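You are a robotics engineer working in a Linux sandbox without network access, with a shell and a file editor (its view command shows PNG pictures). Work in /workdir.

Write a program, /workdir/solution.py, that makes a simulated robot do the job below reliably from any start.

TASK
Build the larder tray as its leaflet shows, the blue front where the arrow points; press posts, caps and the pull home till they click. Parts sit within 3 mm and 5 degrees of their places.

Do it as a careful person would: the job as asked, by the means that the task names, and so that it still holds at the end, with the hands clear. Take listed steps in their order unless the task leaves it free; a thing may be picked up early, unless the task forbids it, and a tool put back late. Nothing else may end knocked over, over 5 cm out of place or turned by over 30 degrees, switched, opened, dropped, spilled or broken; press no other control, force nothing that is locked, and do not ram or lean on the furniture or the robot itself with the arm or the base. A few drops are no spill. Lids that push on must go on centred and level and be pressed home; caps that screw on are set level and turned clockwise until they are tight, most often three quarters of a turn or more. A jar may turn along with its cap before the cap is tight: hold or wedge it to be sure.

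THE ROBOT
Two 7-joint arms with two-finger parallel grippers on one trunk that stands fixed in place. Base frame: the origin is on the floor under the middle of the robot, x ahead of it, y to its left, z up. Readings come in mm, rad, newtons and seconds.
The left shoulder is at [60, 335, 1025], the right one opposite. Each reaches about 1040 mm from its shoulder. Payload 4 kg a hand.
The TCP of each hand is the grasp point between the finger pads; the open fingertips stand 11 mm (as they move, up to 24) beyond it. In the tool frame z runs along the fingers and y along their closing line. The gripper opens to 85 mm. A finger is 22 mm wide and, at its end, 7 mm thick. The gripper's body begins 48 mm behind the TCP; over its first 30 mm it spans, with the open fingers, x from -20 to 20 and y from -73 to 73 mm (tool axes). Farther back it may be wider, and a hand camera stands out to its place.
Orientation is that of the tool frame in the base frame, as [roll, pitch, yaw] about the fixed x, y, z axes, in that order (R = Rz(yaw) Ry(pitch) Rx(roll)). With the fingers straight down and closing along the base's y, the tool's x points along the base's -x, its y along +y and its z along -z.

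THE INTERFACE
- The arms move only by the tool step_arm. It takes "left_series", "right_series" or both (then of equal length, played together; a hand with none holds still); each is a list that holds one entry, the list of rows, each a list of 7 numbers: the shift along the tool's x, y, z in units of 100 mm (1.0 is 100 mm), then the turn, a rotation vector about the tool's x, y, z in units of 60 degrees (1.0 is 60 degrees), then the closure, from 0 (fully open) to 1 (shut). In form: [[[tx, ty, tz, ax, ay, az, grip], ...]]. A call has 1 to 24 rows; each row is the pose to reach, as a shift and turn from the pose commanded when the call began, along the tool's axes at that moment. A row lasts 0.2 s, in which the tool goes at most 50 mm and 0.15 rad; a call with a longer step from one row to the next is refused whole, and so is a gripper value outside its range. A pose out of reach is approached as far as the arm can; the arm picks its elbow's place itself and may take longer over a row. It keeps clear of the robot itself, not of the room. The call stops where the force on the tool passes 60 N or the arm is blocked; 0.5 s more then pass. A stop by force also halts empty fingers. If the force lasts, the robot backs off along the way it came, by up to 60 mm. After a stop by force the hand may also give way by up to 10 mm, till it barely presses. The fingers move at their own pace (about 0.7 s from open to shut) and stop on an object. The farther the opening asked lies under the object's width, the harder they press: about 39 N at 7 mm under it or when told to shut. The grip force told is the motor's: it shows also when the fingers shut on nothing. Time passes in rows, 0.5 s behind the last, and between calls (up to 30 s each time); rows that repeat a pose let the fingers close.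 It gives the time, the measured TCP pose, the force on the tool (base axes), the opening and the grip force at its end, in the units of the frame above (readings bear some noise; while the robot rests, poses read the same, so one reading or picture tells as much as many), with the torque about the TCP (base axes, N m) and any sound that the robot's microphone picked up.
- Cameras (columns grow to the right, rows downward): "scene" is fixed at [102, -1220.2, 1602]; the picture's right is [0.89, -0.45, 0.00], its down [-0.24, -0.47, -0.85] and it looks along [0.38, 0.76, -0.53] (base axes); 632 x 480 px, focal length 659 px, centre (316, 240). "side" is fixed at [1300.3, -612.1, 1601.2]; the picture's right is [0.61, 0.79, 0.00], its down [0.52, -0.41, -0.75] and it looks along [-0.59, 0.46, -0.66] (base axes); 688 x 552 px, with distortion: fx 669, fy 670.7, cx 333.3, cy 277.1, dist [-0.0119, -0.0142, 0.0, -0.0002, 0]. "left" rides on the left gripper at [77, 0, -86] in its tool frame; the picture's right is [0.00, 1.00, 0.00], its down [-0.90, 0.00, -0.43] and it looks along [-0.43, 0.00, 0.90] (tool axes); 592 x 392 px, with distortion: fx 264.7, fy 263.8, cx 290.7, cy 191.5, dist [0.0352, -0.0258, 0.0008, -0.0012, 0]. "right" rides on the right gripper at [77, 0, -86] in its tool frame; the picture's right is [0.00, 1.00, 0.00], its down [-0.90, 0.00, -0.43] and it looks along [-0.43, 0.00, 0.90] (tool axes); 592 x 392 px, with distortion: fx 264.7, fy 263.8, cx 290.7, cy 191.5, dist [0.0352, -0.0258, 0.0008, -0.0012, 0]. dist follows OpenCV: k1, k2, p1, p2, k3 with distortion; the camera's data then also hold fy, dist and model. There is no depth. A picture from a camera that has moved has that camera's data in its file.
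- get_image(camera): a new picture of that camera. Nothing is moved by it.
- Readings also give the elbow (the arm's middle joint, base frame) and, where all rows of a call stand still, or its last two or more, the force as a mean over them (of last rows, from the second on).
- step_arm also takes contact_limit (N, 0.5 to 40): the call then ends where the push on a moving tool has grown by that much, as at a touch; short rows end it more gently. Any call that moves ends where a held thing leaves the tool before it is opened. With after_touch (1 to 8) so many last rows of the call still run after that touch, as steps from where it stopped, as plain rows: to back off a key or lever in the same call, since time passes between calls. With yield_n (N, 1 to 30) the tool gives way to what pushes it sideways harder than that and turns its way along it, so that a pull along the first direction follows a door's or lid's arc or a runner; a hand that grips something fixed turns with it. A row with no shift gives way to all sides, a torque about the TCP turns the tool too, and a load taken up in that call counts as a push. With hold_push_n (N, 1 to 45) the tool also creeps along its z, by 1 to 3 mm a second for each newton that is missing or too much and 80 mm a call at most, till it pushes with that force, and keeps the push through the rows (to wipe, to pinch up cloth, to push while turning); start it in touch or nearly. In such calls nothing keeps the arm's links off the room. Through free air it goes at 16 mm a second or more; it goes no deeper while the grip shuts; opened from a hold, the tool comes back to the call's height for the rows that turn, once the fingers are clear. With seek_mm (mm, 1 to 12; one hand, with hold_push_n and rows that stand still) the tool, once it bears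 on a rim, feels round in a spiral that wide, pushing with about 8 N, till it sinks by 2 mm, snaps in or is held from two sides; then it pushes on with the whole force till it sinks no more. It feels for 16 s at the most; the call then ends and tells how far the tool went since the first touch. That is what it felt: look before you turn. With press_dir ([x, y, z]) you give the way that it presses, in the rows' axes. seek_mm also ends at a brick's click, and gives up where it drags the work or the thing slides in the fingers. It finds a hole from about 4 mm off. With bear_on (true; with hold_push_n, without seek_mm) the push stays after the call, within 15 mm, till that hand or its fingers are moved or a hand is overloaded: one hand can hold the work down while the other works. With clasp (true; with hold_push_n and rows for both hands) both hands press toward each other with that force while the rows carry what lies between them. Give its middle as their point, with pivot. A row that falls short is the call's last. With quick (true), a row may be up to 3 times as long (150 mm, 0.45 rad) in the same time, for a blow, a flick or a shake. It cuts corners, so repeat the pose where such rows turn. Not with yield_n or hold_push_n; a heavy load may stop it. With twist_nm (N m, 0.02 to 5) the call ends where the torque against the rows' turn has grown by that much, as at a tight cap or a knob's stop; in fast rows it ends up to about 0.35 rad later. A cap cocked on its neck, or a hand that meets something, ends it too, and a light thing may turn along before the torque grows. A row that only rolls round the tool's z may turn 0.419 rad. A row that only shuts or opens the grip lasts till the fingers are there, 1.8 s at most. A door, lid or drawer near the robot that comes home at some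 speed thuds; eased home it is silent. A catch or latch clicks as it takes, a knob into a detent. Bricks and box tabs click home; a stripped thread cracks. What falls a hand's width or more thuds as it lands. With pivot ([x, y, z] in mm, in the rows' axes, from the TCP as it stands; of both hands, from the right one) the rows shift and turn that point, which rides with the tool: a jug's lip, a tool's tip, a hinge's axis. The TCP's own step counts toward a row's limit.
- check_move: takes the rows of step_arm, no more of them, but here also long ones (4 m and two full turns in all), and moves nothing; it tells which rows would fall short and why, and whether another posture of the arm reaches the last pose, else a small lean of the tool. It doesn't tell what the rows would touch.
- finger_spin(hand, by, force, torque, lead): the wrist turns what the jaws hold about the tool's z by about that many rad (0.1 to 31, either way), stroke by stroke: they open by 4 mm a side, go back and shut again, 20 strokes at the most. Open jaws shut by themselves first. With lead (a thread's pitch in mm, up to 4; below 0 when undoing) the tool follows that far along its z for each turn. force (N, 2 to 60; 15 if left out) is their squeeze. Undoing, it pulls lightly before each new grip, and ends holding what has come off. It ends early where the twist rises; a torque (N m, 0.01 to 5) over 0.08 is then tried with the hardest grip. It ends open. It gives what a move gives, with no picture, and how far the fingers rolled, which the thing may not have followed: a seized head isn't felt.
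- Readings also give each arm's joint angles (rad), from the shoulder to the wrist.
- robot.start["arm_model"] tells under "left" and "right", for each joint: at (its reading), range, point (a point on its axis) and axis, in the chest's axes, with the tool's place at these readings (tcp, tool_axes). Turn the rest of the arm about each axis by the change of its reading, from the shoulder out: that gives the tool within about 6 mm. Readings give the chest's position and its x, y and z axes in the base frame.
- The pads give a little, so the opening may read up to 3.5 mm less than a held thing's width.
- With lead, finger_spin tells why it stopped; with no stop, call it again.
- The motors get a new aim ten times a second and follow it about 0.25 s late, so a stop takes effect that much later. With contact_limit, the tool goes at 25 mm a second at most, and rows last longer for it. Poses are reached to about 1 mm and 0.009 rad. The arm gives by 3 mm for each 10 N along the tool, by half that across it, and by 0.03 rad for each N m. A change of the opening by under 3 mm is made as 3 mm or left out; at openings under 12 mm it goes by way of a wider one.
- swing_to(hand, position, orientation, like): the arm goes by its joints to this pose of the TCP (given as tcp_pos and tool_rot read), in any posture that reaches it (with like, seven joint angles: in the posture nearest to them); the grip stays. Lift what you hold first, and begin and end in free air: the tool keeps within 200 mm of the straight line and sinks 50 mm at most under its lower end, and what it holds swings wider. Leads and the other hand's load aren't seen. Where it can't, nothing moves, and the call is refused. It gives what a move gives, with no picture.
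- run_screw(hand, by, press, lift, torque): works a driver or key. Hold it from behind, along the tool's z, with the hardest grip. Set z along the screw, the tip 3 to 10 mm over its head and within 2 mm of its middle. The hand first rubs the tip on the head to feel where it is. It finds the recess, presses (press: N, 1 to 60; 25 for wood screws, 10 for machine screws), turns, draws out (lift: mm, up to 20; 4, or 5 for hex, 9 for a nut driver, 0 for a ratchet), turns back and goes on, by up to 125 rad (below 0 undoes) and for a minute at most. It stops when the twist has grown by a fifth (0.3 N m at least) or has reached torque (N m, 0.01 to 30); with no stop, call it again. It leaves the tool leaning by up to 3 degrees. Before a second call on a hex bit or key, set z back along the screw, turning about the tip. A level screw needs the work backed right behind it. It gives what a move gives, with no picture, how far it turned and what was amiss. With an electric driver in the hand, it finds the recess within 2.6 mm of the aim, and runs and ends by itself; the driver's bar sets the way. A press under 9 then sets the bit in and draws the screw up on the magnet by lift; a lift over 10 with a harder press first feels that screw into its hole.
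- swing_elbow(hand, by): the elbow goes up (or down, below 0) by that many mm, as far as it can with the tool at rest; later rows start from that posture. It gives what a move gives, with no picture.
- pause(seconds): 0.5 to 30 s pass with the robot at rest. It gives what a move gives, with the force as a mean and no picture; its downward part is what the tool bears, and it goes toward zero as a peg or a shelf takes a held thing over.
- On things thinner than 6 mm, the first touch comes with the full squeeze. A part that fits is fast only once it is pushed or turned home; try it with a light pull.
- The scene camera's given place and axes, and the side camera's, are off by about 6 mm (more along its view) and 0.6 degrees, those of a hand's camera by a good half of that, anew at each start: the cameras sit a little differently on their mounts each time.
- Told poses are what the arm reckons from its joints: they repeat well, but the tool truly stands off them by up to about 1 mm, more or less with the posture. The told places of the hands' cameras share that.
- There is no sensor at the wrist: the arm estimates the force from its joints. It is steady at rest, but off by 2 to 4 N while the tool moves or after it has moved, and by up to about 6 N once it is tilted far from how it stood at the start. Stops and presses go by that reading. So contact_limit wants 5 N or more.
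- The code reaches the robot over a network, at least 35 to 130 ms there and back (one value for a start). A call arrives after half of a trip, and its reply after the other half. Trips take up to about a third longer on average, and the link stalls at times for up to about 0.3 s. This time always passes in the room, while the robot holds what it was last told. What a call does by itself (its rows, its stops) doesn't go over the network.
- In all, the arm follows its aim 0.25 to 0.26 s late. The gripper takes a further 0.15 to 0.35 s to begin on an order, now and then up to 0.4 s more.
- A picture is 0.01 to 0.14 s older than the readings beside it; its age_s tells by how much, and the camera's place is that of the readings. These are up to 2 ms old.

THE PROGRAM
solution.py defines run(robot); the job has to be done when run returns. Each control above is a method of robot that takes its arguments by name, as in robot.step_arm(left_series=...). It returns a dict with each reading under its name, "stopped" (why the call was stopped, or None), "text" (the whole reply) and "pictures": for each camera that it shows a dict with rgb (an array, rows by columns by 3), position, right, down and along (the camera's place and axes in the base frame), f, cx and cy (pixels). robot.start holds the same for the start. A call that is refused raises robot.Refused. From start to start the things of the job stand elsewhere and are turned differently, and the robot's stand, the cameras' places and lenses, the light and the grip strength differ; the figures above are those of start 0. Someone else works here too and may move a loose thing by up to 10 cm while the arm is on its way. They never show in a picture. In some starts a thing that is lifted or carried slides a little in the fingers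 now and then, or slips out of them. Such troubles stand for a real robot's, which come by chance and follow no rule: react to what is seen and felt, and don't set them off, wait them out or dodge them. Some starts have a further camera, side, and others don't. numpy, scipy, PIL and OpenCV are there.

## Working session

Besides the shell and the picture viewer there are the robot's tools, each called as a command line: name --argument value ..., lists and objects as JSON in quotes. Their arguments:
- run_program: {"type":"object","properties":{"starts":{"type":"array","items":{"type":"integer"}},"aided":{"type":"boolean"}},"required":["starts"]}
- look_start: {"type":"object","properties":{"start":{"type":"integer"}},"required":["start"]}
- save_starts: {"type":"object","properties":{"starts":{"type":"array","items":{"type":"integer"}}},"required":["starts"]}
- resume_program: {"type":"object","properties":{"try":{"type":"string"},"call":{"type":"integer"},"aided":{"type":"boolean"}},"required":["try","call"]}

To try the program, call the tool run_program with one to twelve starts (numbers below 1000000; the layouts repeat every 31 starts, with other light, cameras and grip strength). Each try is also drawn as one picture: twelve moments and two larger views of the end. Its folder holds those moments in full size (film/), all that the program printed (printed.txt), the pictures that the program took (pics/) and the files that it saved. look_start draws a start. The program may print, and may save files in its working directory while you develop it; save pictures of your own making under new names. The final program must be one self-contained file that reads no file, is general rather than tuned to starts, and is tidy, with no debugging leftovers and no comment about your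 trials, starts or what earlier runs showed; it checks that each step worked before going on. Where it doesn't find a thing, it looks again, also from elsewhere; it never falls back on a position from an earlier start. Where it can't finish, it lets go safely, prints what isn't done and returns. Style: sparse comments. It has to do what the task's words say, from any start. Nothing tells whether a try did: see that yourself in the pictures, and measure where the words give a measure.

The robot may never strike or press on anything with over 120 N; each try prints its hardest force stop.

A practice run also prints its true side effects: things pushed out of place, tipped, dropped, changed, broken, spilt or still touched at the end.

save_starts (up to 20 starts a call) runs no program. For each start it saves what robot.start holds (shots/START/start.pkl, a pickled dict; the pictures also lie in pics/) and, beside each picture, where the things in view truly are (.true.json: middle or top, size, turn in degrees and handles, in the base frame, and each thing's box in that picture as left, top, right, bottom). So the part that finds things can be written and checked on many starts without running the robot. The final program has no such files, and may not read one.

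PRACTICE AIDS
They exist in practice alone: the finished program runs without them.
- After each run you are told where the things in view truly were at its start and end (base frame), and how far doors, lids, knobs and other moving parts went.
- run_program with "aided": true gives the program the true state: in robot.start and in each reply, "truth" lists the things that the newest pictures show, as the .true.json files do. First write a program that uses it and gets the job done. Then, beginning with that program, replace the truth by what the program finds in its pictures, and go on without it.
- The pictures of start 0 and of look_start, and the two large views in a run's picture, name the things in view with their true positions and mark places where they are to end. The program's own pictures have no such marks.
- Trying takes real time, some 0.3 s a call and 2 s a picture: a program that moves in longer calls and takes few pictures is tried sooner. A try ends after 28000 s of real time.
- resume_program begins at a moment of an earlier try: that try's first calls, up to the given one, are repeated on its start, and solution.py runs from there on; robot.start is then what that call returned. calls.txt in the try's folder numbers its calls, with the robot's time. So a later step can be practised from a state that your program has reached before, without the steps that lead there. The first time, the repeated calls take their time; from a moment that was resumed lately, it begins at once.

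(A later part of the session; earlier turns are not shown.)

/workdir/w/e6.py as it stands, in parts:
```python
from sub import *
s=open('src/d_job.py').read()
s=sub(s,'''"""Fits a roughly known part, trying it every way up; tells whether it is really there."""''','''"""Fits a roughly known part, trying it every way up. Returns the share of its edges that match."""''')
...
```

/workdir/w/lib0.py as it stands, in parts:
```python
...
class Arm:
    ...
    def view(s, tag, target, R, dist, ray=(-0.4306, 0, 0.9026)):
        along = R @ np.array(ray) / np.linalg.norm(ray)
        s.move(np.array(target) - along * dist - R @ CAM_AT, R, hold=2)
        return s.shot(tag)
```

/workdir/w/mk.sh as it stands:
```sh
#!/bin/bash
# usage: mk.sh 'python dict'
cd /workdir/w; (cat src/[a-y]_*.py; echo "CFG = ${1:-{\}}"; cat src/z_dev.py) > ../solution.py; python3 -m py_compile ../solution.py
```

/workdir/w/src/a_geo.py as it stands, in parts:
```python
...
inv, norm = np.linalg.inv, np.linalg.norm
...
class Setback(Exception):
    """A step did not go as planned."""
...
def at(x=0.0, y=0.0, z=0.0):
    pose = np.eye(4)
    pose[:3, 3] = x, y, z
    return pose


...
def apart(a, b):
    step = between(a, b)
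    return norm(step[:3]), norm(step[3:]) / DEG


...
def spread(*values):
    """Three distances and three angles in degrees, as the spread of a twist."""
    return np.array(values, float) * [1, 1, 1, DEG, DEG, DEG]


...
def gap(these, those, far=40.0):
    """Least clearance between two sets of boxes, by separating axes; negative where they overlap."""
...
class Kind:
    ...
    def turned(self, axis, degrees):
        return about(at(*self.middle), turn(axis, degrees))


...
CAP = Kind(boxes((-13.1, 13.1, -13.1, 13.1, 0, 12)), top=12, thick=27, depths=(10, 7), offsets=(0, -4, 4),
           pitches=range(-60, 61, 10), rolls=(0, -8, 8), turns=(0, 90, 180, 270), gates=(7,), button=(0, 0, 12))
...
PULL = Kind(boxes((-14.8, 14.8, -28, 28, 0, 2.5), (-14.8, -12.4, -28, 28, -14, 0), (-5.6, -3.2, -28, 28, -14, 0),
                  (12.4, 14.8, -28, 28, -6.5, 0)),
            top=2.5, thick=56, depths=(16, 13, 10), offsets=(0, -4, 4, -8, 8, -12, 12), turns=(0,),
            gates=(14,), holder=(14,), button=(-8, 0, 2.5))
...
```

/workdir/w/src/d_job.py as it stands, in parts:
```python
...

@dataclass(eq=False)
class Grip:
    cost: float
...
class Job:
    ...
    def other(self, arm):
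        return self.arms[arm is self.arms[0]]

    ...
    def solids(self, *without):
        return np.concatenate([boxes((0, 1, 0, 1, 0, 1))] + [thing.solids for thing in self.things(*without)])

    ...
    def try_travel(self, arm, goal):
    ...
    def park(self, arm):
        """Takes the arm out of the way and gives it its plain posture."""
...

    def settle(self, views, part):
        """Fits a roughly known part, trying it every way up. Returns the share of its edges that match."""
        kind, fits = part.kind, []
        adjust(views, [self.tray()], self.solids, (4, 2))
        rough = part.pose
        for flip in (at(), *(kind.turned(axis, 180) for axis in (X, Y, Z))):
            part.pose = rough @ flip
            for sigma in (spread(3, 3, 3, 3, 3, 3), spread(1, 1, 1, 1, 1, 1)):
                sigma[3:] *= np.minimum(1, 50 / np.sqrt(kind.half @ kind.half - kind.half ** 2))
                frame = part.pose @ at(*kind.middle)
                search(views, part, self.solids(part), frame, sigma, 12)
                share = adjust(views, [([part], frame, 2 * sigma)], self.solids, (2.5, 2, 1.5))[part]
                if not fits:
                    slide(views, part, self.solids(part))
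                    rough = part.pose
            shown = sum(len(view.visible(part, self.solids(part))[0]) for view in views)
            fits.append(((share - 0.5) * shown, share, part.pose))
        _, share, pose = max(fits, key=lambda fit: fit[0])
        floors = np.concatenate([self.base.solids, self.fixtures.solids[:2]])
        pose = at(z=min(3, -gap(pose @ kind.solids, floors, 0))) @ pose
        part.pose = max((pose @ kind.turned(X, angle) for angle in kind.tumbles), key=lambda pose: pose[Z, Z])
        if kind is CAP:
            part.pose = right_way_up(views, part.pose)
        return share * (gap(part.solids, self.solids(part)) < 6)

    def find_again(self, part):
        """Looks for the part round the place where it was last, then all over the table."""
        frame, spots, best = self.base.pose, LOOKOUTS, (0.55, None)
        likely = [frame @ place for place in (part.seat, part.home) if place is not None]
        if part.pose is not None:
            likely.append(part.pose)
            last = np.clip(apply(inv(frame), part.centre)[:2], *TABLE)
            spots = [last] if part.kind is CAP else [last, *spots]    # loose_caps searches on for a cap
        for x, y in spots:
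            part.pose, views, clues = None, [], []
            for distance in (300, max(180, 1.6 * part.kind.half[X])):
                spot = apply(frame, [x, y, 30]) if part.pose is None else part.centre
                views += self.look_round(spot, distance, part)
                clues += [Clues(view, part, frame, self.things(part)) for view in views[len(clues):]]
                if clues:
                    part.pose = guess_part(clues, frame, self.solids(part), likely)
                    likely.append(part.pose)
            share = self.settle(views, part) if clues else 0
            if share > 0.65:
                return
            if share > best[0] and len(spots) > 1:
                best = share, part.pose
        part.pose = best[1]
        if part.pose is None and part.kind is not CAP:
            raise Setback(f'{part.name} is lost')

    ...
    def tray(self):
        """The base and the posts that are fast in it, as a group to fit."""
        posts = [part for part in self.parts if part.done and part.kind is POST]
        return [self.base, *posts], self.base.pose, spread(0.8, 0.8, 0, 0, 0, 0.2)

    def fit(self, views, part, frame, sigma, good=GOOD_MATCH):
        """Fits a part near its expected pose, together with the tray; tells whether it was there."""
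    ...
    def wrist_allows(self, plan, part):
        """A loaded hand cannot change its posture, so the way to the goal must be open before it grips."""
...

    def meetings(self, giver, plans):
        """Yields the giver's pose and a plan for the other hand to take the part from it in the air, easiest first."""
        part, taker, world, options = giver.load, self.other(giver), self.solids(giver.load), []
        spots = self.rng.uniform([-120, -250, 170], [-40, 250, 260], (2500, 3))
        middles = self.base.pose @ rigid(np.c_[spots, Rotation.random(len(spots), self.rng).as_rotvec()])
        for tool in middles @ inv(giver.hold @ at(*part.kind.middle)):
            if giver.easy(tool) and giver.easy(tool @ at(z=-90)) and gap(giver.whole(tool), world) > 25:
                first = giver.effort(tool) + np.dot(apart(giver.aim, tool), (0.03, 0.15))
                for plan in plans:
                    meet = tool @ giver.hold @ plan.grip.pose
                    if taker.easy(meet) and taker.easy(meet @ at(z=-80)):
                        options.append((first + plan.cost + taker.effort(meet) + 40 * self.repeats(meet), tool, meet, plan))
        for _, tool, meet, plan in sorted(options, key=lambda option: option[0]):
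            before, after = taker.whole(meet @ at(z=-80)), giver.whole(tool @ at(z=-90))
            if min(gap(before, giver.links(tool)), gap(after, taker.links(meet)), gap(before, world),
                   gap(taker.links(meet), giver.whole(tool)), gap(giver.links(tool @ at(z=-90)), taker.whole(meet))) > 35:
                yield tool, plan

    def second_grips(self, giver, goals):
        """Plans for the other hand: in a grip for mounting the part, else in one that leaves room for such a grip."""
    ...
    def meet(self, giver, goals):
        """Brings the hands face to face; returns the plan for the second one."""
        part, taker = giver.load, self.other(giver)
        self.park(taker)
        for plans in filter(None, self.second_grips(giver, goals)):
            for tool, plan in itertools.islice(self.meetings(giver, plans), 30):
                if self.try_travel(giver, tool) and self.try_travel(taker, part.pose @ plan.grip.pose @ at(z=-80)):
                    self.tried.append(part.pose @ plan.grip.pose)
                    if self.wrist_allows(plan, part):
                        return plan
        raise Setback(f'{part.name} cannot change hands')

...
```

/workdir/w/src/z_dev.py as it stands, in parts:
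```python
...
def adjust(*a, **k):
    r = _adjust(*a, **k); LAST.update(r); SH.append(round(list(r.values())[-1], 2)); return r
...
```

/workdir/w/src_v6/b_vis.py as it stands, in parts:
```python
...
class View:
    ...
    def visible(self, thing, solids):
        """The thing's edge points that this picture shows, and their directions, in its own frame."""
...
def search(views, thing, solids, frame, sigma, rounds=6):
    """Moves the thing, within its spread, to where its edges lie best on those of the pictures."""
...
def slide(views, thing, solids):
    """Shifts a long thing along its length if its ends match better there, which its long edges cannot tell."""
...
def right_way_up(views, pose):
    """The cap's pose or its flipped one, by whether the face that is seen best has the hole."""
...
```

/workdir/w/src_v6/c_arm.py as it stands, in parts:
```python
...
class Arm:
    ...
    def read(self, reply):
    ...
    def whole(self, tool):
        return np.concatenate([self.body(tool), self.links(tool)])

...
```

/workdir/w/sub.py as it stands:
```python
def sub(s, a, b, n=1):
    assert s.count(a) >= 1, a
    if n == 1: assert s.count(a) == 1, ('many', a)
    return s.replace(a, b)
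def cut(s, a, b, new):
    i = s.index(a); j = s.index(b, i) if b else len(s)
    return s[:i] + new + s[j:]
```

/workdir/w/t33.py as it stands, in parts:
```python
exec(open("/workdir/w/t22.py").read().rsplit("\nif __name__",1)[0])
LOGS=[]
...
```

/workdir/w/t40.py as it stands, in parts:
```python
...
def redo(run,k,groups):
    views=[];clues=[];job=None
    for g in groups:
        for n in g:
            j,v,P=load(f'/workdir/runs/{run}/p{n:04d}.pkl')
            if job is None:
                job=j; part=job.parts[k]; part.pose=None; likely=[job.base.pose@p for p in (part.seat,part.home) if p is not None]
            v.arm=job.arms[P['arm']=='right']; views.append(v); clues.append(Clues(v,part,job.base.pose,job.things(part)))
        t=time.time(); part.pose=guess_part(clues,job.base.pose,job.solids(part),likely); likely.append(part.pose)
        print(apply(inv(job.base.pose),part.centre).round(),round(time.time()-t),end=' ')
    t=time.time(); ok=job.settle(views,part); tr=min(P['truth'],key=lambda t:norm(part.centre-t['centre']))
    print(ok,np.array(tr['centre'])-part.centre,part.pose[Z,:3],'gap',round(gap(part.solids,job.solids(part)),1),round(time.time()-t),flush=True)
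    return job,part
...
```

```bash
cd /workdir/runs/034_start0; sed -n '/== pull/,$p' log.txt | grep -v "guess\|heard: snap" | cut -c1-200 | awk '!/^  fit/ || /q=0.[0-6]/' | head -120
```

```text
== pull call 200 t=313.0 real=337 robot=305
  plan pull: right cost 15/8 w 56/65 roll 0 dir [ 0.    0.57 -0.82] patch [12.  0.  2.] strain [-53.  78.  70.] drag None (0s)
   [214] heard: thud
  setback at call 214
pull dropped on purpose at 5/25 place < bring < mount < mount < persist < build < build
== setback call 214 t=334.4 real=358 robot=326
  settle[236] pull 0.58 shares [0.56 0.62 0.54 0.58] odds 0.71 at [-138. -193.    3.] up [-0.62 -0.13 -0.77] gap -0.4 moved 3 
  settle[256] pull 0.61 shares [0.61 0.58 0.58 0.53] odds 0.63 at [-136. -195.    2.] up [-0.51 -0.12 -0.85] gap -0.9 moved 3 
  settle[274] pull 0.58 shares [0.58 0.5  0.5  0.49] odds 0.73 at [-137. -195.    2.] up [-0.51 -0.12 -0.85] gap -0.5 moved 3 
  settle[295] pull 0.74 shares [0.47 0.71 0.67 0.74] odds 0.73 at [-136. -195.    2.] up [-0.4  -0.08 -0.91] gap -1.8 moved 3 
== pull call 295 t=522.9 real=574 robot=437
  plan pull: none
  rescue pull: right cost 25/20 w 30/43 roll -3 dir [-0.33  0.11 -0.94] patch [-0. -5.  2.] strain [-75.  78.  60.] drag [-0.  0.  0.] (21s)
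  fit[299] t=558 pull q=0.63/0.94 moved[-0.32  0.14  0.16  0.06  0.04 -0.23]  
== hand-over call 304 t=566.8 real=622 robot=464
  handed[319] to left w 56 cost 7 goal True
   [321] heard: thud
  setback at call 321
pull dropped on purpose at 8/16 place < bring < mount < mount < persist < build < build
== setback call 321 t=592.8 real=651 robot=490
  settle[344] pull 0.89 shares [0.8  0.49 0.54 0.89] odds 0.93 at [56. 72.  8.] up [-0.41 -0.    0.91] gap 0.7 moved 3 
== pull call 344 t=624.6 real=699 robot=510
  plan pull: none
  rescue pull: right cost 60/20 w 56/62 roll 0 dir [ 0.2   0.35 -0.91] patch [-8.  0.  5.] strain [-53.  57.  28.] drag [ 0. -0.  0.] (33s)
== hand-over call 355 t=673.6 real=763 robot=541
  fit[362] t=685 pull q=0.63/0.99 moved[ 0.21  0.1  -0.51  0.29 -1.27 -0.01]  
  handed[369] to left w 30 cost 10 goal False
== hand-over call 369 t=697.3 real=793 robot=567
   [377] check: right hand would fall short: row 12, 13, 14, 15, 16, 17, 18, 19, 20 (row 12: joint 7 at its end (1 is at the shoulder); short by 6.0 mm and 0.035 rad; another posture of the arm reache
   [382] check: right hand would fall short: row 12, 13, 14, 15, 16, 17, 18, 19, 20 (row 12: joint 7 at its end (1 is at the shoulder); short by 6.0 mm and 0.035 rad; another posture of the arm reache
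   [387] check: right hand would fall short: row 13, 14, 15, 16, 17, 18, 19, 20 (row 13: joint 7 at its end (1 is at the shoulder); short by 23.0 mm and 0.14 rad; another posture of the arm reaches th
   [392] check: right hand would fall short: row 12, 13, 14, 15, 16, 17, 18, 19, 20 (row 12: joint 7 at its end (1 is at the shoulder); short by 10.0 mm and 0.07 rad; another posture of the arm reache
   [397] check: right hand would fall short: row 12, 13, 14, 15, 16, 17, 18, 19, 20 (row 12: joint 7 at its end (1 is at the shoulder); short by 11.0 mm and 0.07 rad; another posture of the arm reache
   [402] check: right hand would fall short: row 13, 14, 15, 16, 17, 18, 19, 20 (row 13: joint 7 at its end (1 is at the shoulder); short by 23.0 mm and 0.14 rad; another posture of the arm reaches th
   [407] check: right hand would fall short: row 12, 13, 14, 15, 16, 17, 18, 19, 20 (row 12: joint 7 at its end (1 is at the shoulder); short by 6.0 mm and 0.035 rad; another posture of the arm reache
   [412] check: right hand would fall short: row 12, 13, 14, 15, 16, 17, 18, 19, 20 (row 12: joint 7 at its end (1 is at the shoulder); short by 11.0 mm and 0.07 rad; another posture of the arm reache
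   [417] check: right hand would fall short: row 12, 13, 14, 15, 16, 17, 18, 19, 20 (row 12: joint 7 at its end (1 is at the shoulder); short by 6.0 mm and 0.035 rad; another posture of the arm reache
   [422] check: right hand would fall short: row 12, 13, 14, 15, 16, 17, 18, 19, 20 (row 12: joint 7 at its end (1 is at the shoulder); short by 10.0 mm and 0.07 rad; another posture of the arm reache
   [427] check: right hand would fall short: row 13, 14, 15, 16, 17, 18, 19, 20 (row 13: joint 7 at its end (1 is at the shoulder); short by 23.0 mm and 0.14 rad; another posture of the arm reaches th
   [432] check: right hand would fall short: row 12, 13, 14, 15, 16, 17, 18, 19, 20 (row 12: joint 7 at its end (1 is at the shoulder); short by 6.0 mm and 0.035 rad; another posture of the arm reache
   [437] check: right hand would fall short: row 9, 10, 11, 12, 13, 14, 15, 16, 17, 18, 19, 20, 21, 22, 23 (row 9: joint 6 at its end (1 is at the shoulder); short by 6.0 mm and 0.035 rad; another pos
   [442] check: right hand would fall short: row 12, 13, 14, 15, 16, 17, 18, 19, 20 (row 12: joint 7 at its end (1 is at the shoulder); short by 11.0 mm and 0.07 rad; another posture of the arm reache
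   [447] check: right hand would fall short: row 13, 14, 15, 16, 17, 18, 19, 20 (row 13: joint 7 at its end (1 is at the shoulder); short by 23.0 mm and 0.122 rad; another posture of the arm reaches t
   [452] check: right hand would fall short: row 12, 13, 14, 15, 16, 17, 18, 19, 20 (row 12: joint 7 at its end (1 is at the shoulder); short by 19.0 mm and 0.122 rad; another posture of the arm reach
   [457] check: right hand would fall short: row 13, 14, 15, 16, 17, 18, 19, 20 (row 13: joint 7 at its end (1 is at the shoulder); short by 23.0 mm and 0.122 rad; another posture of the arm reaches t
   [462] check: right hand would fall short: row 13, 14, 15, 16, 17, 18, 19, 20 (row 13: joint 7 at its end (1 is at the shoulder); short by 20.0 mm and 0.122 rad; another posture of the arm reaches t
   [467] check: right hand would fall short: row 12, 13, 14, 15, 16, 17, 18, 19, 20 (row 12: joint 7 at its end (1 is at the shoulder); short by 19.0 mm and 0.122 rad; another posture of the arm reach
   [472] check: right hand would fall short: row 13, 14, 15, 16, 17, 18, 19, 20 (row 13: joint 7 at its end (1 is at the shoulder); short by 23.0 mm and 0.122 rad; another posture of the arm reaches t
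   [477] check: right hand would fall short: row 10, 11, 12, 13, 14, 15, 16, 17, 18, 19, 20, 21, 22, 23 (row 10: joint 6 at its end (1 is at the shoulder); short by 20.0 mm and 0.122 rad; another post
   [482] check: right hand would fall short: row 13, 14, 15, 16, 17, 18, 19, 20 (row 13: joint 7 at its end (1 is at the shoulder); short by 20.0 mm and 0.122 rad; another posture of the arm reaches t
   [487] check: right hand would fall short: row 12, 13, 14, 15, 16, 17, 18, 19, 20 (row 12: joint 7 at its end (1 is at the shoulder); short by 19.0 mm and 0.122 rad; another posture of the arm reach
   [492] check: right hand would fall short: row 12, 13, 14, 15, 16, 17, 18, 19, 20 (row 12: joint 7 at its end (1 is at the shoulder); short by 6.0 mm and 0.035 rad; another posture of the arm reache
   [497] check: right hand would fall short: row 12, 13, 14, 15, 16, 17, 18, 19, 20 (row 12: joint 7 at its end (1 is at the shoulder); short by 9.0 mm and 0.052 rad; another posture of the arm reache
   [502] check: right hand would fall short: row 10, 11, 12, 13, 14, 15, 16, 17, 18, 19, 20, 21, 22, 23 (row 10: joint 6 at its end (1 is at the shoulder); short by 28.0 mm and 0.157 rad; another post
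   [507] check: right hand would fall short: row 12, 13, 14, 15, 16, 17, 18, 19, 20 (row 12: joint 7 at its end (1 is at the shoulder); short by 19.0 mm and 0.122 rad; another posture of the arm reach
   [512] check: right hand would fall short: row 13, 14, 15, 16, 17, 18, 19, 20 (row 13: joint 7 at its end (1 is at the shoulder); short by 23.0 mm and 0.122 rad; another posture of the arm reaches t
   [517] check: right hand would fall short: row 12, 13, 14, 15, 16, 17, 18, 19, 20 (row 12: joint 7 at its end (1 is at the shoulder); short by 19.0 mm and 0.122 rad; another posture of the arm reach
   [522] check: right hand would fall short: row 13, 14, 15, 16, 17, 18, 19, 20 (row 13: joint 7 at its end (1 is at the shoulder); short by 20.0 mm and 0.122 rad; another posture of the arm reaches t
  setback at call 524
pull cannot change hands meet < hand_over < hand_over < bring < mount < mount < persist
== setback call 524 t=971.0 real=1107 robot=872
== hand-over call 524 t=971.0 real=1107 robot=872
  handed[539] to right w 56 cost 11 goal True
  settle[582] pull 0.78 shares [0.78 0.35 0.42 0.64] odds 0.61 at [  44. -206.    2.] up [-0.07  0.01  1.  ] gap -0.4 moved 1 
== pull call 582 t=1069.3 real=1226 robot=961
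  plan pull: right cost 26/10 w 56/65 roll 0 dir [-0.01  0.59 -0.81] patch [12.  0.  2.] strain [-52.  80.  69.] drag None (1s)
   [596] heard: thud
  setback at call 596
pull dropped on purpose at 8/25 place < bring < mount < mount < persist < build < build
== setback call 596 t=1109.0 real=1258 robot=992
  settle[615] pull 0.75 shares [0.41 0.75 0.65 0.37] odds 0.90 at [-133.  -17.   -7.] up [-0.39 -0.01  0.92] gap 1.9 moved 1 
== pull call 615 t=1136.7 real=1303 robot=1010
  plan pull: left cost 31/12 w 56/65 roll 0 dir [ 0.7   0.27 -0.67] patch [ 4. -0.  5.] strain [-16.  52.  63.] drag None (2s)
   [630] heard: thud
  setback at call 630
pull dropped on purpose at 21/26 place < bring < mount < mount < persist < build < build
== setback call 630 t=1186.2 real=1343 robot=1048
  settle[649] pull 0.81 shares [0.46 0.81 0.7  0.39] odds 0.77 at [-137.  188.   -5.] up [0.16 0.01 0.99] gap -1.8 moved 1 
== pull call 649 t=1215.2 real=1390 robot=1068
  plan pull: none
  rescue pull: left cost 70/24 w 56/68 roll 1 dir [ 0.1  -0.59 -0.8 ] patch [-4.  0.  5.] strain [-20.  43.  71.] drag [-0. -0.  0.] (40s)
== hand-over call 660 t=1262.0 real=1465 robot=1098
  handed[674] to right w 30 cost 11 goal False
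== hand-over call 674 t=1287.9 real=1499 robot=1128
  handed[691] to left w 56 cost 16 goal True
   [693] heard: thud
  setback at call 693
pull dropped on purpose at 9/15 place < bring < mount < mount < persist < build < build
== setback call 693 t=1319.2 real=1539 robot=1161
  settle[714] pull 0.76 shares [0.69 0.83 0.84 0.76] odds 0.67 at [73. 84.  2.] up [ 0.55  0.01 -0.84] gap -13.5 moved 8 
== pull call 714 t=1349.9 real=1584 robot=1181
  plan pull: none
  rescue pull: none
  rescue pull: none
  setback at call 714
pull cannot be gripped drag_clear < pick < mount < mount < persist < build < build
== setback call 714 t=1349.9 real=1646 robot=1181
  settle[734] pull 0.83 shares [0.63 0.77 0.76 0.83] odds 0.67 at [70. 81.  9.] up [-0.   -0.01 -1.  ] gap 0.0 moved 2 
== pull call 734 t=1411.6 real=1708 robot=1217
  plan pull: none
  rescue pull: left cost 40/28 w 30/44 roll 5 dir [ 0.18 -0.05 -0.98] patch [-0. -0.  1.] strain [-72.  72.  23.] drag [-0.  0.  0.] (27s)
== hand-over call 743 t=1455.7 real=1764 robot=1245
   [748] check: right hand would fall short: row 14, 15, 16, 17, 18, 19, 20, 21 (row 14: joint 7 at its end (1 is at the shoulder); short by 17.0 mm and 0.122 rad; no clear posture reaches the last po
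   [753] check: right hand would fall short: row 14, 15, 16, 17, 18, 19, 20, 21 (row 14: joint 7 at its end (1 is at the shoulder); short by 15.0 mm and 0.105 rad; no clear posture reaches the last po
  handed[770] to right w 56 cost 13 goal True
  setback at call 772
pull dropped on purpose at 21/22 place < bring < mount < mount < persist < build < build
== setback call 772 t=1506.4 real=1822 robot=1300
  settle[798] pull 0.84 shares [0.45 0.71 0.84 0.45] odds 0.77 at [  0. 158.  89.] up [-0.06 -0.02  1.  ] gap -1.0 moved 1 
== pull call 798 t=1545.6 real=1876 robot=1326
end 810 1906
```

View /workdir/runs/034_start0/film.png

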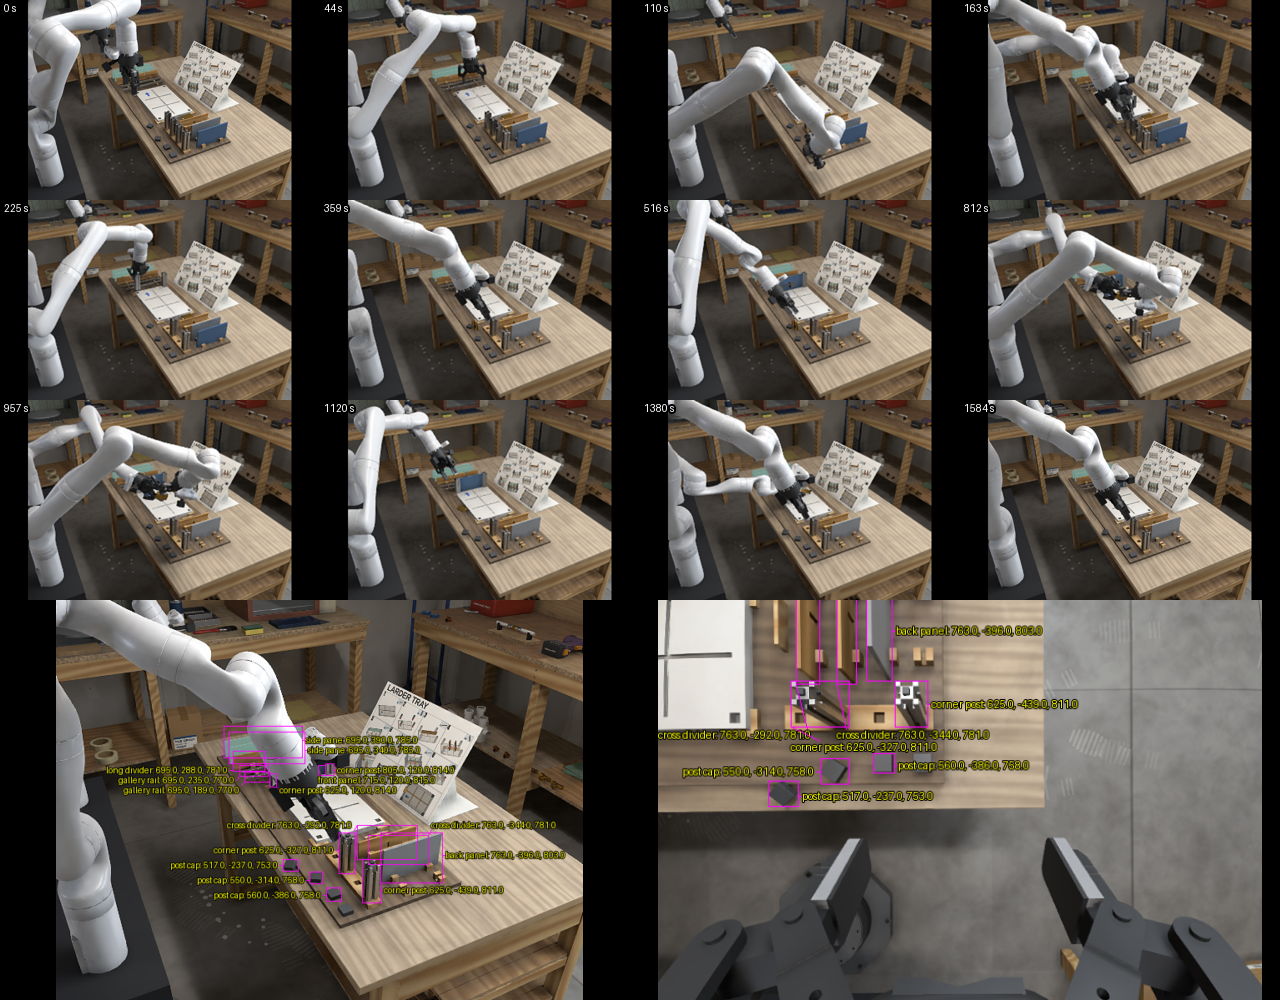

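```bash
cd /workdir/w; cat > e7.py <<'E'
from sub import *
s=open('src/d_job.py').read()
s=cut(s,"    def settle(self, views, part):","    def find_again",'''    def settle(self, views, part):
        """Fits a roughly known part, trying it every way up. Returns the share of its edges that match."""
        kind, world, fits = part.kind, self.solids(part), []
        floors = np.concatenate([self.base.solids, self.fixtures.solids[:2]])
        rough = part.pose
        for flip in (at(), *(kind.turned(axis, 180) for axis in (X, Y, Z))):
            part.pose = rough @ flip
            for sigma in (spread(3, 3, 3, 3, 3, 3), spread(1, 1, 1, 1, 1, 1)):
                sigma[3:] *= np.minimum(1, 50 / np.sqrt(kind.half @ kind.half - kind.half ** 2))
                frame = part.pose @ at(*kind.middle)
                search(views, part, world, frame, sigma, 12)
                share = adjust(views, [([part], frame, 2 * sigma)], self.solids, (2.5, 2, 1.5))[part]
                if not fits:
                    slide(views, part, world)
                    rough = part.pose
            part.pose = at(z=min(3, -gap(part.solids, floors, 0))) @ part.pose
            share *= -5 < gap(part.solids, world) < 6
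            fits.append(((share - 0.5) * sum(len(view.visible(part, world)[0]) for view in views), share, part.pose))
        _, share, pose = max(fits, key=lambda fit: fit[0])
        part.pose = max((pose @ kind.turned(X, angle) for angle in kind.tumbles), key=lambda pose: pose[Z, Z])
        if kind is CAP:
            part.pose = right_way_up(views, part.pose)
        return share

''')
s=sub(s,"""        kind, world, fits = part.kind, self.solids(part), []
        floors = np.concatenate([self.base.solids, self.fixtures.solids[:2]])
        rough = part.pose
""","""        adjust(views, [self.tray()], self.solids, (4, 2))
        kind, rough, world, fits = part.kind, part.pose, self.solids(part), []
        floors = np.concatenate([self.base.solids, self.fixtures.solids[:2]])
""")
s=sub(s,"@dataclass\nclass Plan:","@dataclass(eq=False)\nclass Plan:")
s=sub(s,"""        part, taker = giver.load, self.other(giver)
        self.park(taker)
        for plans in filter(None, self.second_grips(giver, goals)):
            for tool, plan in itertools.islice(self.meetings(giver, plans), 30):
                if self.try_travel(giver, tool) and self.try_travel(taker, part.pose @ plan.grip.pose @ at(z=-80)):
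                    self.tried.append(part.pose @ plan.grip.pose)
                    if self.wrist_allows(plan, part):
                        return plan
""","""        part, taker, refused = giver.load, self.other(giver), []
        self.park(taker)
        for plans in filter(None, self.second_grips(giver, goals)):
            meetings = ((tool, plan) for tool, plan in self.meetings(giver, plans) if plan not in refused)
            for tool, plan in itertools.islice(meetings, 30):
                if self.try_travel(giver, tool) and self.try_travel(taker, part.pose @ plan.grip.pose @ at(z=-80)):
                    self.tried.append(part.pose @ plan.grip.pose)
                    if self.wrist_allows(plan, part):
                        return plan
                    refused += [other for other in plans if other.goal is plan.goal and apart(other.grip.pose, plan.grip.pose)[1] < 12]
""")
open('src/d_job.py','w').write(s)
E
python3 e7.py; grep -n "" ../runs/034_start0/moves.txt | awk -F: '{print $2}' | awk '$1>=369 && $1<=392' | cut -c1-170
```

```text
369 697.3 step_arm r 3 p [676.6, -68.3, 1020.3] f [2.0, -2.5, -0.6] w 65.2 0.1 q [-0.36  1.02 -1.    1.06 -0.09  1.07 -0.04] e [ 391 -463 1248] 
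371 700.9 step_arm r 14 p [479.5, -489.3, 1045.0] f [1.1, -0.2, -0.1] w 65.2 0.0 q [-1.42  0.22 -1.08  1.84  0.04  0.79  0.37] e [  64 -415 1437] 
372 704.2 swing_to r 0 p [480.4, -490.0, 1045.1] f [1.8, -0.7, -0.4] w 65.2 0.1 q [-0.64  0.1  -0.15  1.86 -0.26  0.82  0.65] e [  90 -359 1444] 
374 708.4 step_arm l 11 p [600.7, -241.6, 951.8] f [-4.5, -4.5, 0.4] w 30.4 38.7 q [ 0.09  1.27 -1.19  1.64 -0.26 -0.58  2.75] e [ 459  302 1155] 
376 712.8 step_arm r 18 p [598.7, -326.4, 990.7] f [1.7, -1.8, 0.3] w 65.2 0.0 q [-0.4   0.85  0.04  1.14 -0.83  1.68 -1.33] e [ 350 -458 1302] 
379 717.3 step_arm r 18 p [479.4, -490.2, 1044.5] f [-0.1, 0.3, -1.1] w 65.2 0.1 q [-0.58  0.09 -0.08  1.87 -0.27  0.81  0.65] e [  90 -356 1444] 
381 721.7 step_arm r 18 p [597.7, -329.5, 990.0] f [-1.5, -3.6, 3.5] w 65.2 0.1 q [-0.4   0.85  0.05  1.14 -0.84  1.69 -1.32] e [ 350 -459 1302] 
384 726.3 step_arm r 18 p [480.4, -490.0, 1046.0] f [1.2, -1.3, -0.2] w 65.2 0.1 q [-0.57  0.1  -0.07  1.86 -0.28  0.82  0.66] e [  91 -356 1444] 
386 730.7 step_arm r 18 p [595.4, -330.4, 985.1] f [-0.5, -2.7, 2.1] w 65.2 0.1 q [-0.45  0.87  0.02  1.19 -0.88  1.67 -1.28] e [ 349 -475 1294] 
389 735.2 step_arm r 18 p [480.1, -490.5, 1044.9] f [1.4, 0.0, -1.2] w 65.2 0.0 q [-0.6   0.1  -0.1   1.86 -0.27  0.81  0.65] e [  90 -357 1444] 
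391 739.7 step_arm r 18 p [600.7, -321.0, 995.9] f [1.1, -1.1, 3.2] w 65.2 0.0 q [-0.34  0.83  0.09  1.09 -0.79  1.7  -1.38] e [ 353 -438 1307] 
```

```bash
cd /workdir/w; cat > e8.py <<'E'
from sub import *
s=open('src/d_job.py').read()
s=cut(s,"            meetings = ((tool, plan) for tool, plan in self.meetings","        raise Setback(f'{part.name} cannot change hands')","""            for tool, meet, plan in itertools.islice(self.meetings(giver, plans, refused), 30):
                if self.try_travel(giver, tool) and self.try_travel(taker, part.pose @ plan.grip.pose @ at(z=-80)):
                    self.tried.append(meet)
                    if self.wrist_allows(plan, part):
                        return plan
                    refused.append(meet)
""")
s=sub(s,'''    def meetings(self, giver, plans):
        """Yields the giver's pose and a plan for the other hand to take the part from it in the air, easiest first."""''','''    def meetings(self, giver, plans, refused):
        """Yields both hands' poses and a plan for passing the part on in the air, easiest first, none like a refused one."""''')
s=sub(s,"""            before, after = taker.whole(meet @ at(z=-80)), giver.whole(tool @ at(z=-90))
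""","""            if any(apart(meet, other)[1] < 30 for other in refused):
                continue
            before, after = taker.whole(meet @ at(z=-80)), giver.whole(tool @ at(z=-90))
""")
s=sub(s,"                yield tool, plan\n","                yield tool, meet, plan\n")
s=sub(s,"@dataclass(eq=False)\nclass Plan:","@dataclass\nclass Plan:")
open('src/d_job.py','w').write(s)
E
python3 e8.py; cat > t49.py <<'E'
exec(open('/workdir/w/t40.py').read().split("if __name__")[0].replace("tr=min(P['truth'],key=lambda t:norm(part.centre-t['centre']))","tr={'centre':job.base.pose[:3,3]}"))
def near(run,a,b): return [n for n in range(a,b+1) if os.path.exists(f'/workdir/runs/{run}/p{n:04d}.pkl')]
for a in sys.argv[1:]:
    run,k,n=a.split(':'); run=glob.glob(f'/workdir/runs/{run}_*')[0].split('/')[-1]; ns=near(run,0,int(n))[-6:]
    print(a,end=' '); redo(run,int(k),[ns[:3],ns[3:]])
E
(OMP_NUM_THREADS=1 python3 t49.py 034:17:236 034:17:256 034:17:714 033:17:1229 > o1.txt 2>&1 &  OMP_NUM_THREADS=1 python3 t49.py 031:0:122 031:2:317 033:13:882 033:11:751 > o2.txt 2>&1; wait); cat o1.txt o2.txt;  OMP_NUM_THREADS=1 timeout 300 python3 t33.py 17:3:4:22:26:34 | cut -c1-600
```

```text
034:17:236 [-138. -194.    0.] 3 [-138. -194.   -1.] 5 0.5844748858447488 [137.78 193.18  -2.76] [-0.62 -0.13 -0.77] gap -0.4 6
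034:17:256 [-139. -194.   -0.] 3 [-138. -194.   -1.] 5 0.5888077858880778 [136.38 194.59  -1.74] [-0.5  -0.12 -0.86] gap -0.9 5
034:17:714 [69. 79.  8.] 3 [69. 79.  8.] 5 0.0 [-71.51 -82.72   3.5 ] [0.31 0.01 0.95] gap -14.4 4
033:17:1229 [-152.  -19.   -2.] 3 [-152.  -20.   -1.] 5 0.7427745664739884 [152.67  19.36  -0.09] [ 1.    0.01 -0.02] gap 0.8 5
031:0:122 [-12.   2.  12.] 3 [-14.   5.  12.] 5 0.7391594396264176 [ 12.91  -9.09 -13.46] [-1.    0.01 -0.01] gap 0.0 9
031:2:317 [-91. 137.  13.] 3 [-94. 140.  12.] 5 0.7555414819506017 [  89.95 -141.21  -13.06] [ 0.  1. -0.] gap -0.0 9
033:13:882 [-132.  182.  -10.] 3 [-131.  182.  -10.] 5 0.8533724340175953 [ 131.46 -182.38    9.49] [-0.03 -0.01  1.  ] gap -0.0 3
033:11:751 [-7.  0. 15.] 3 [ 5. 61. 59.] 5 0.8617131062951496 [ -4.79 -61.34 -58.11] [0.36 0.25 0.9 ] gap -1.0 15
pull 154 3:r56/c16/r0>l30/c12/r0>r56/c13/r0 4:r56/c21/r0>l16/c19/r-0>r56/c8/r0 22:l56/c35/r0>r56/c22/r0 26: FAIL( had to be drawn clear) 34:l56/c27/r0>r16/c23/r-0>l56/c10/r0
```

```bash
cd /workdir/w; cat > e9.py <<'E'
from sub import *
s=open('src/d_job.py').read()
s=sub(s,"""        for flip in (at(), *(kind.turned(axis, 180) for axis in (X, Y, Z))):
            part.pose = rough @ flip
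""","""        for yaw, pitch in itertools.product((0, 180), range(0, 360, 30 if kind is PULL else 180)):
            part.pose = rough @ kind.turned(Z, yaw) @ kind.turned(Y, pitch)
""")
open('src/d_job.py','w').write(s)
E
python3 e9.py; (OMP_NUM_THREADS=1 python3 t49.py 034:17:236 034:17:256 034:17:714 033:17:1229 034:17:344  > o1.txt 2>&1 &  OMP_NUM_THREADS=1 python3 t49.py 033:17:1305 034:17:615 034:17:649 034:17:582 034:17:798 > o2.txt 2>&1; wait); cat o1.txt o2.txt
```

```text
034:17:236 [-138. -194.    0.] 3 [-138. -194.   -1.] 5 0.7155858930602957 [136.43 194.36  -1.74] [-0.4  -0.11 -0.91] gap -1.1 31
034:17:256 [-139. -194.   -0.] 3 [-138. -194.   -1.] 5 0.6544117647058824 [136.48 194.47  -1.49] [-0.4  -0.11 -0.91] gap -1.4 30
034:17:714 [69. 79.  8.] 3 [69. 79.  8.] 5 0.0 [-72.4  -84.07   3.32] [0.56 0.03 0.83] gap -14.2 21
033:17:1229 [-152.  -19.   -2.] 3 [-152.  -20.   -1.] 5 0.7471098265895953 [152.67  19.37  -0.08] [ 1.    0.01 -0.02] gap 0.8 30
034:17:344 [56. 72. 11.] 3 [56. 70. 10.] 5 0.8951747088186356 [-56.14 -71.81  -7.53] [-0.41 -0.    0.91] gap 0.7 28
033:17:1305 [-40. 487. -21.] 3 [-40. 488. -21.] 5 0.6854395604395604 [  38.49 -488.99   18.62] [-0.01 -0.04 -1.  ] gap -0.0 23
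034:17:615 [-134.  -17.   -6.] 3 [-133.  -16.   -6.] 5 0.7520938023450586 [132.99  16.65   7.38] [-0.39 -0.01  0.92] gap 1.9 30
034:17:649 [-138.  189.   -4.] 3 [-137.  187.   -4.] 5 0.8173913043478261 [ 136.96 -188.3     5.18] [0.16 0.01 0.99] gap -1.7 31
034:17:582 [  43. -206.    5.] 3 [  43. -206.    4.] 5 0.7877094972067039 [-43.42 206.    -2.34] [-0.07  0.01  1.  ] gap -0.4 29
034:17:798 [ -0. 158.  90.] 3 [  0. 157.  90.] 5 0.8454545454545455 [  -0.78 -158.34  -89.12] [-0.06 -0.02  1.  ] gap -1.0 28
```

```bash
cd /workdir/w; cat > e10.py <<'E'
from sub import *
s=open('src/d_job.py').read()
s=sub(s,"""                if not fits:
                    slide(views, part, world)
                    rough = part.pose
""","""                if not fits and kind.half[X] > 40:
                    slide(views, part, world)
                    rough = part.pose
""")
open('src/d_job.py','w').write(s)
E
python3 e10.py; (OMP_NUM_THREADS=1 python3 t49.py 034:17:714 034:17:236 031:0:122 031:1:218 > o1.txt 2>&1 &  OMP_NUM_THREADS=1 python3 t49.py 033:17:1305 034:17:256 031:2:317 031:3:412 033:16:1148 > o2.txt 2>&1; wait); cat o1.txt o2.txt
```

```text
034:17:714 [69. 79.  8.] 3 [69. 79.  8.] 5 0.8220230473751601 [-69.27 -80.7   -8.36] [-0.01  0.   -1.  ] gap -0.0 27
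034:17:236 [-138. -194.    0.] 3 [-138. -194.   -1.] 5 0.7116912599318955 [136.43 194.37  -1.73] [-0.4  -0.11 -0.91] gap -1.1 31
031:0:122 [-12.   2.  12.] 3 [-14.   5.  12.] 5 0.7387387387387387 [ 12.95  -9.12 -13.49] [-1.    0.01 -0.01] gap 0.0 9
031:1:218 [  81. -139.   12.] 3 [  80. -140.   12.] 5 0.7859922178988327 [-84.24 134.92 -13.15] [ 1.   -0.01 -0.  ] gap -0.0 9
033:17:1305 [-40. 487. -21.] 3 [-40. 488. -21.] 5 0.7235984354628422 [  38.45 -488.9    19.26] [-0.01 -0.01 -1.  ] gap -0.0 25
034:17:256 [-139. -194.   -0.] 3 [-138. -194.   -1.] 5 0.6544117647058824 [136.47 194.48  -1.54] [-0.4  -0.12 -0.91] gap -1.4 29
031:2:317 [-91. 137.  13.] 3 [-94. 140.  12.] 5 0.7496831432192649 [  89.97 -141.39  -13.04] [ 0.  1. -0.] gap -0.0 10
031:3:412 [ -91. -276.   12.] 3 [ -91. -274.   12.] 5 0.8110289172831204 [ 91.08 272.07 -10.59] [ 1.   -0.01 -0.  ] gap 0.3 10
033:16:1148 [-95. 111.  98.] 3 [-95. 112.  97.] 5 0.8295165394402035 [  95.11 -111.35  -97.99] [-0.02 -0.01  1.  ] gap -0.9 4
```

```bash
cd /workdir/w; cp -r src src_v7; ./mk.sh '{}'
```

```text
(no output)
```

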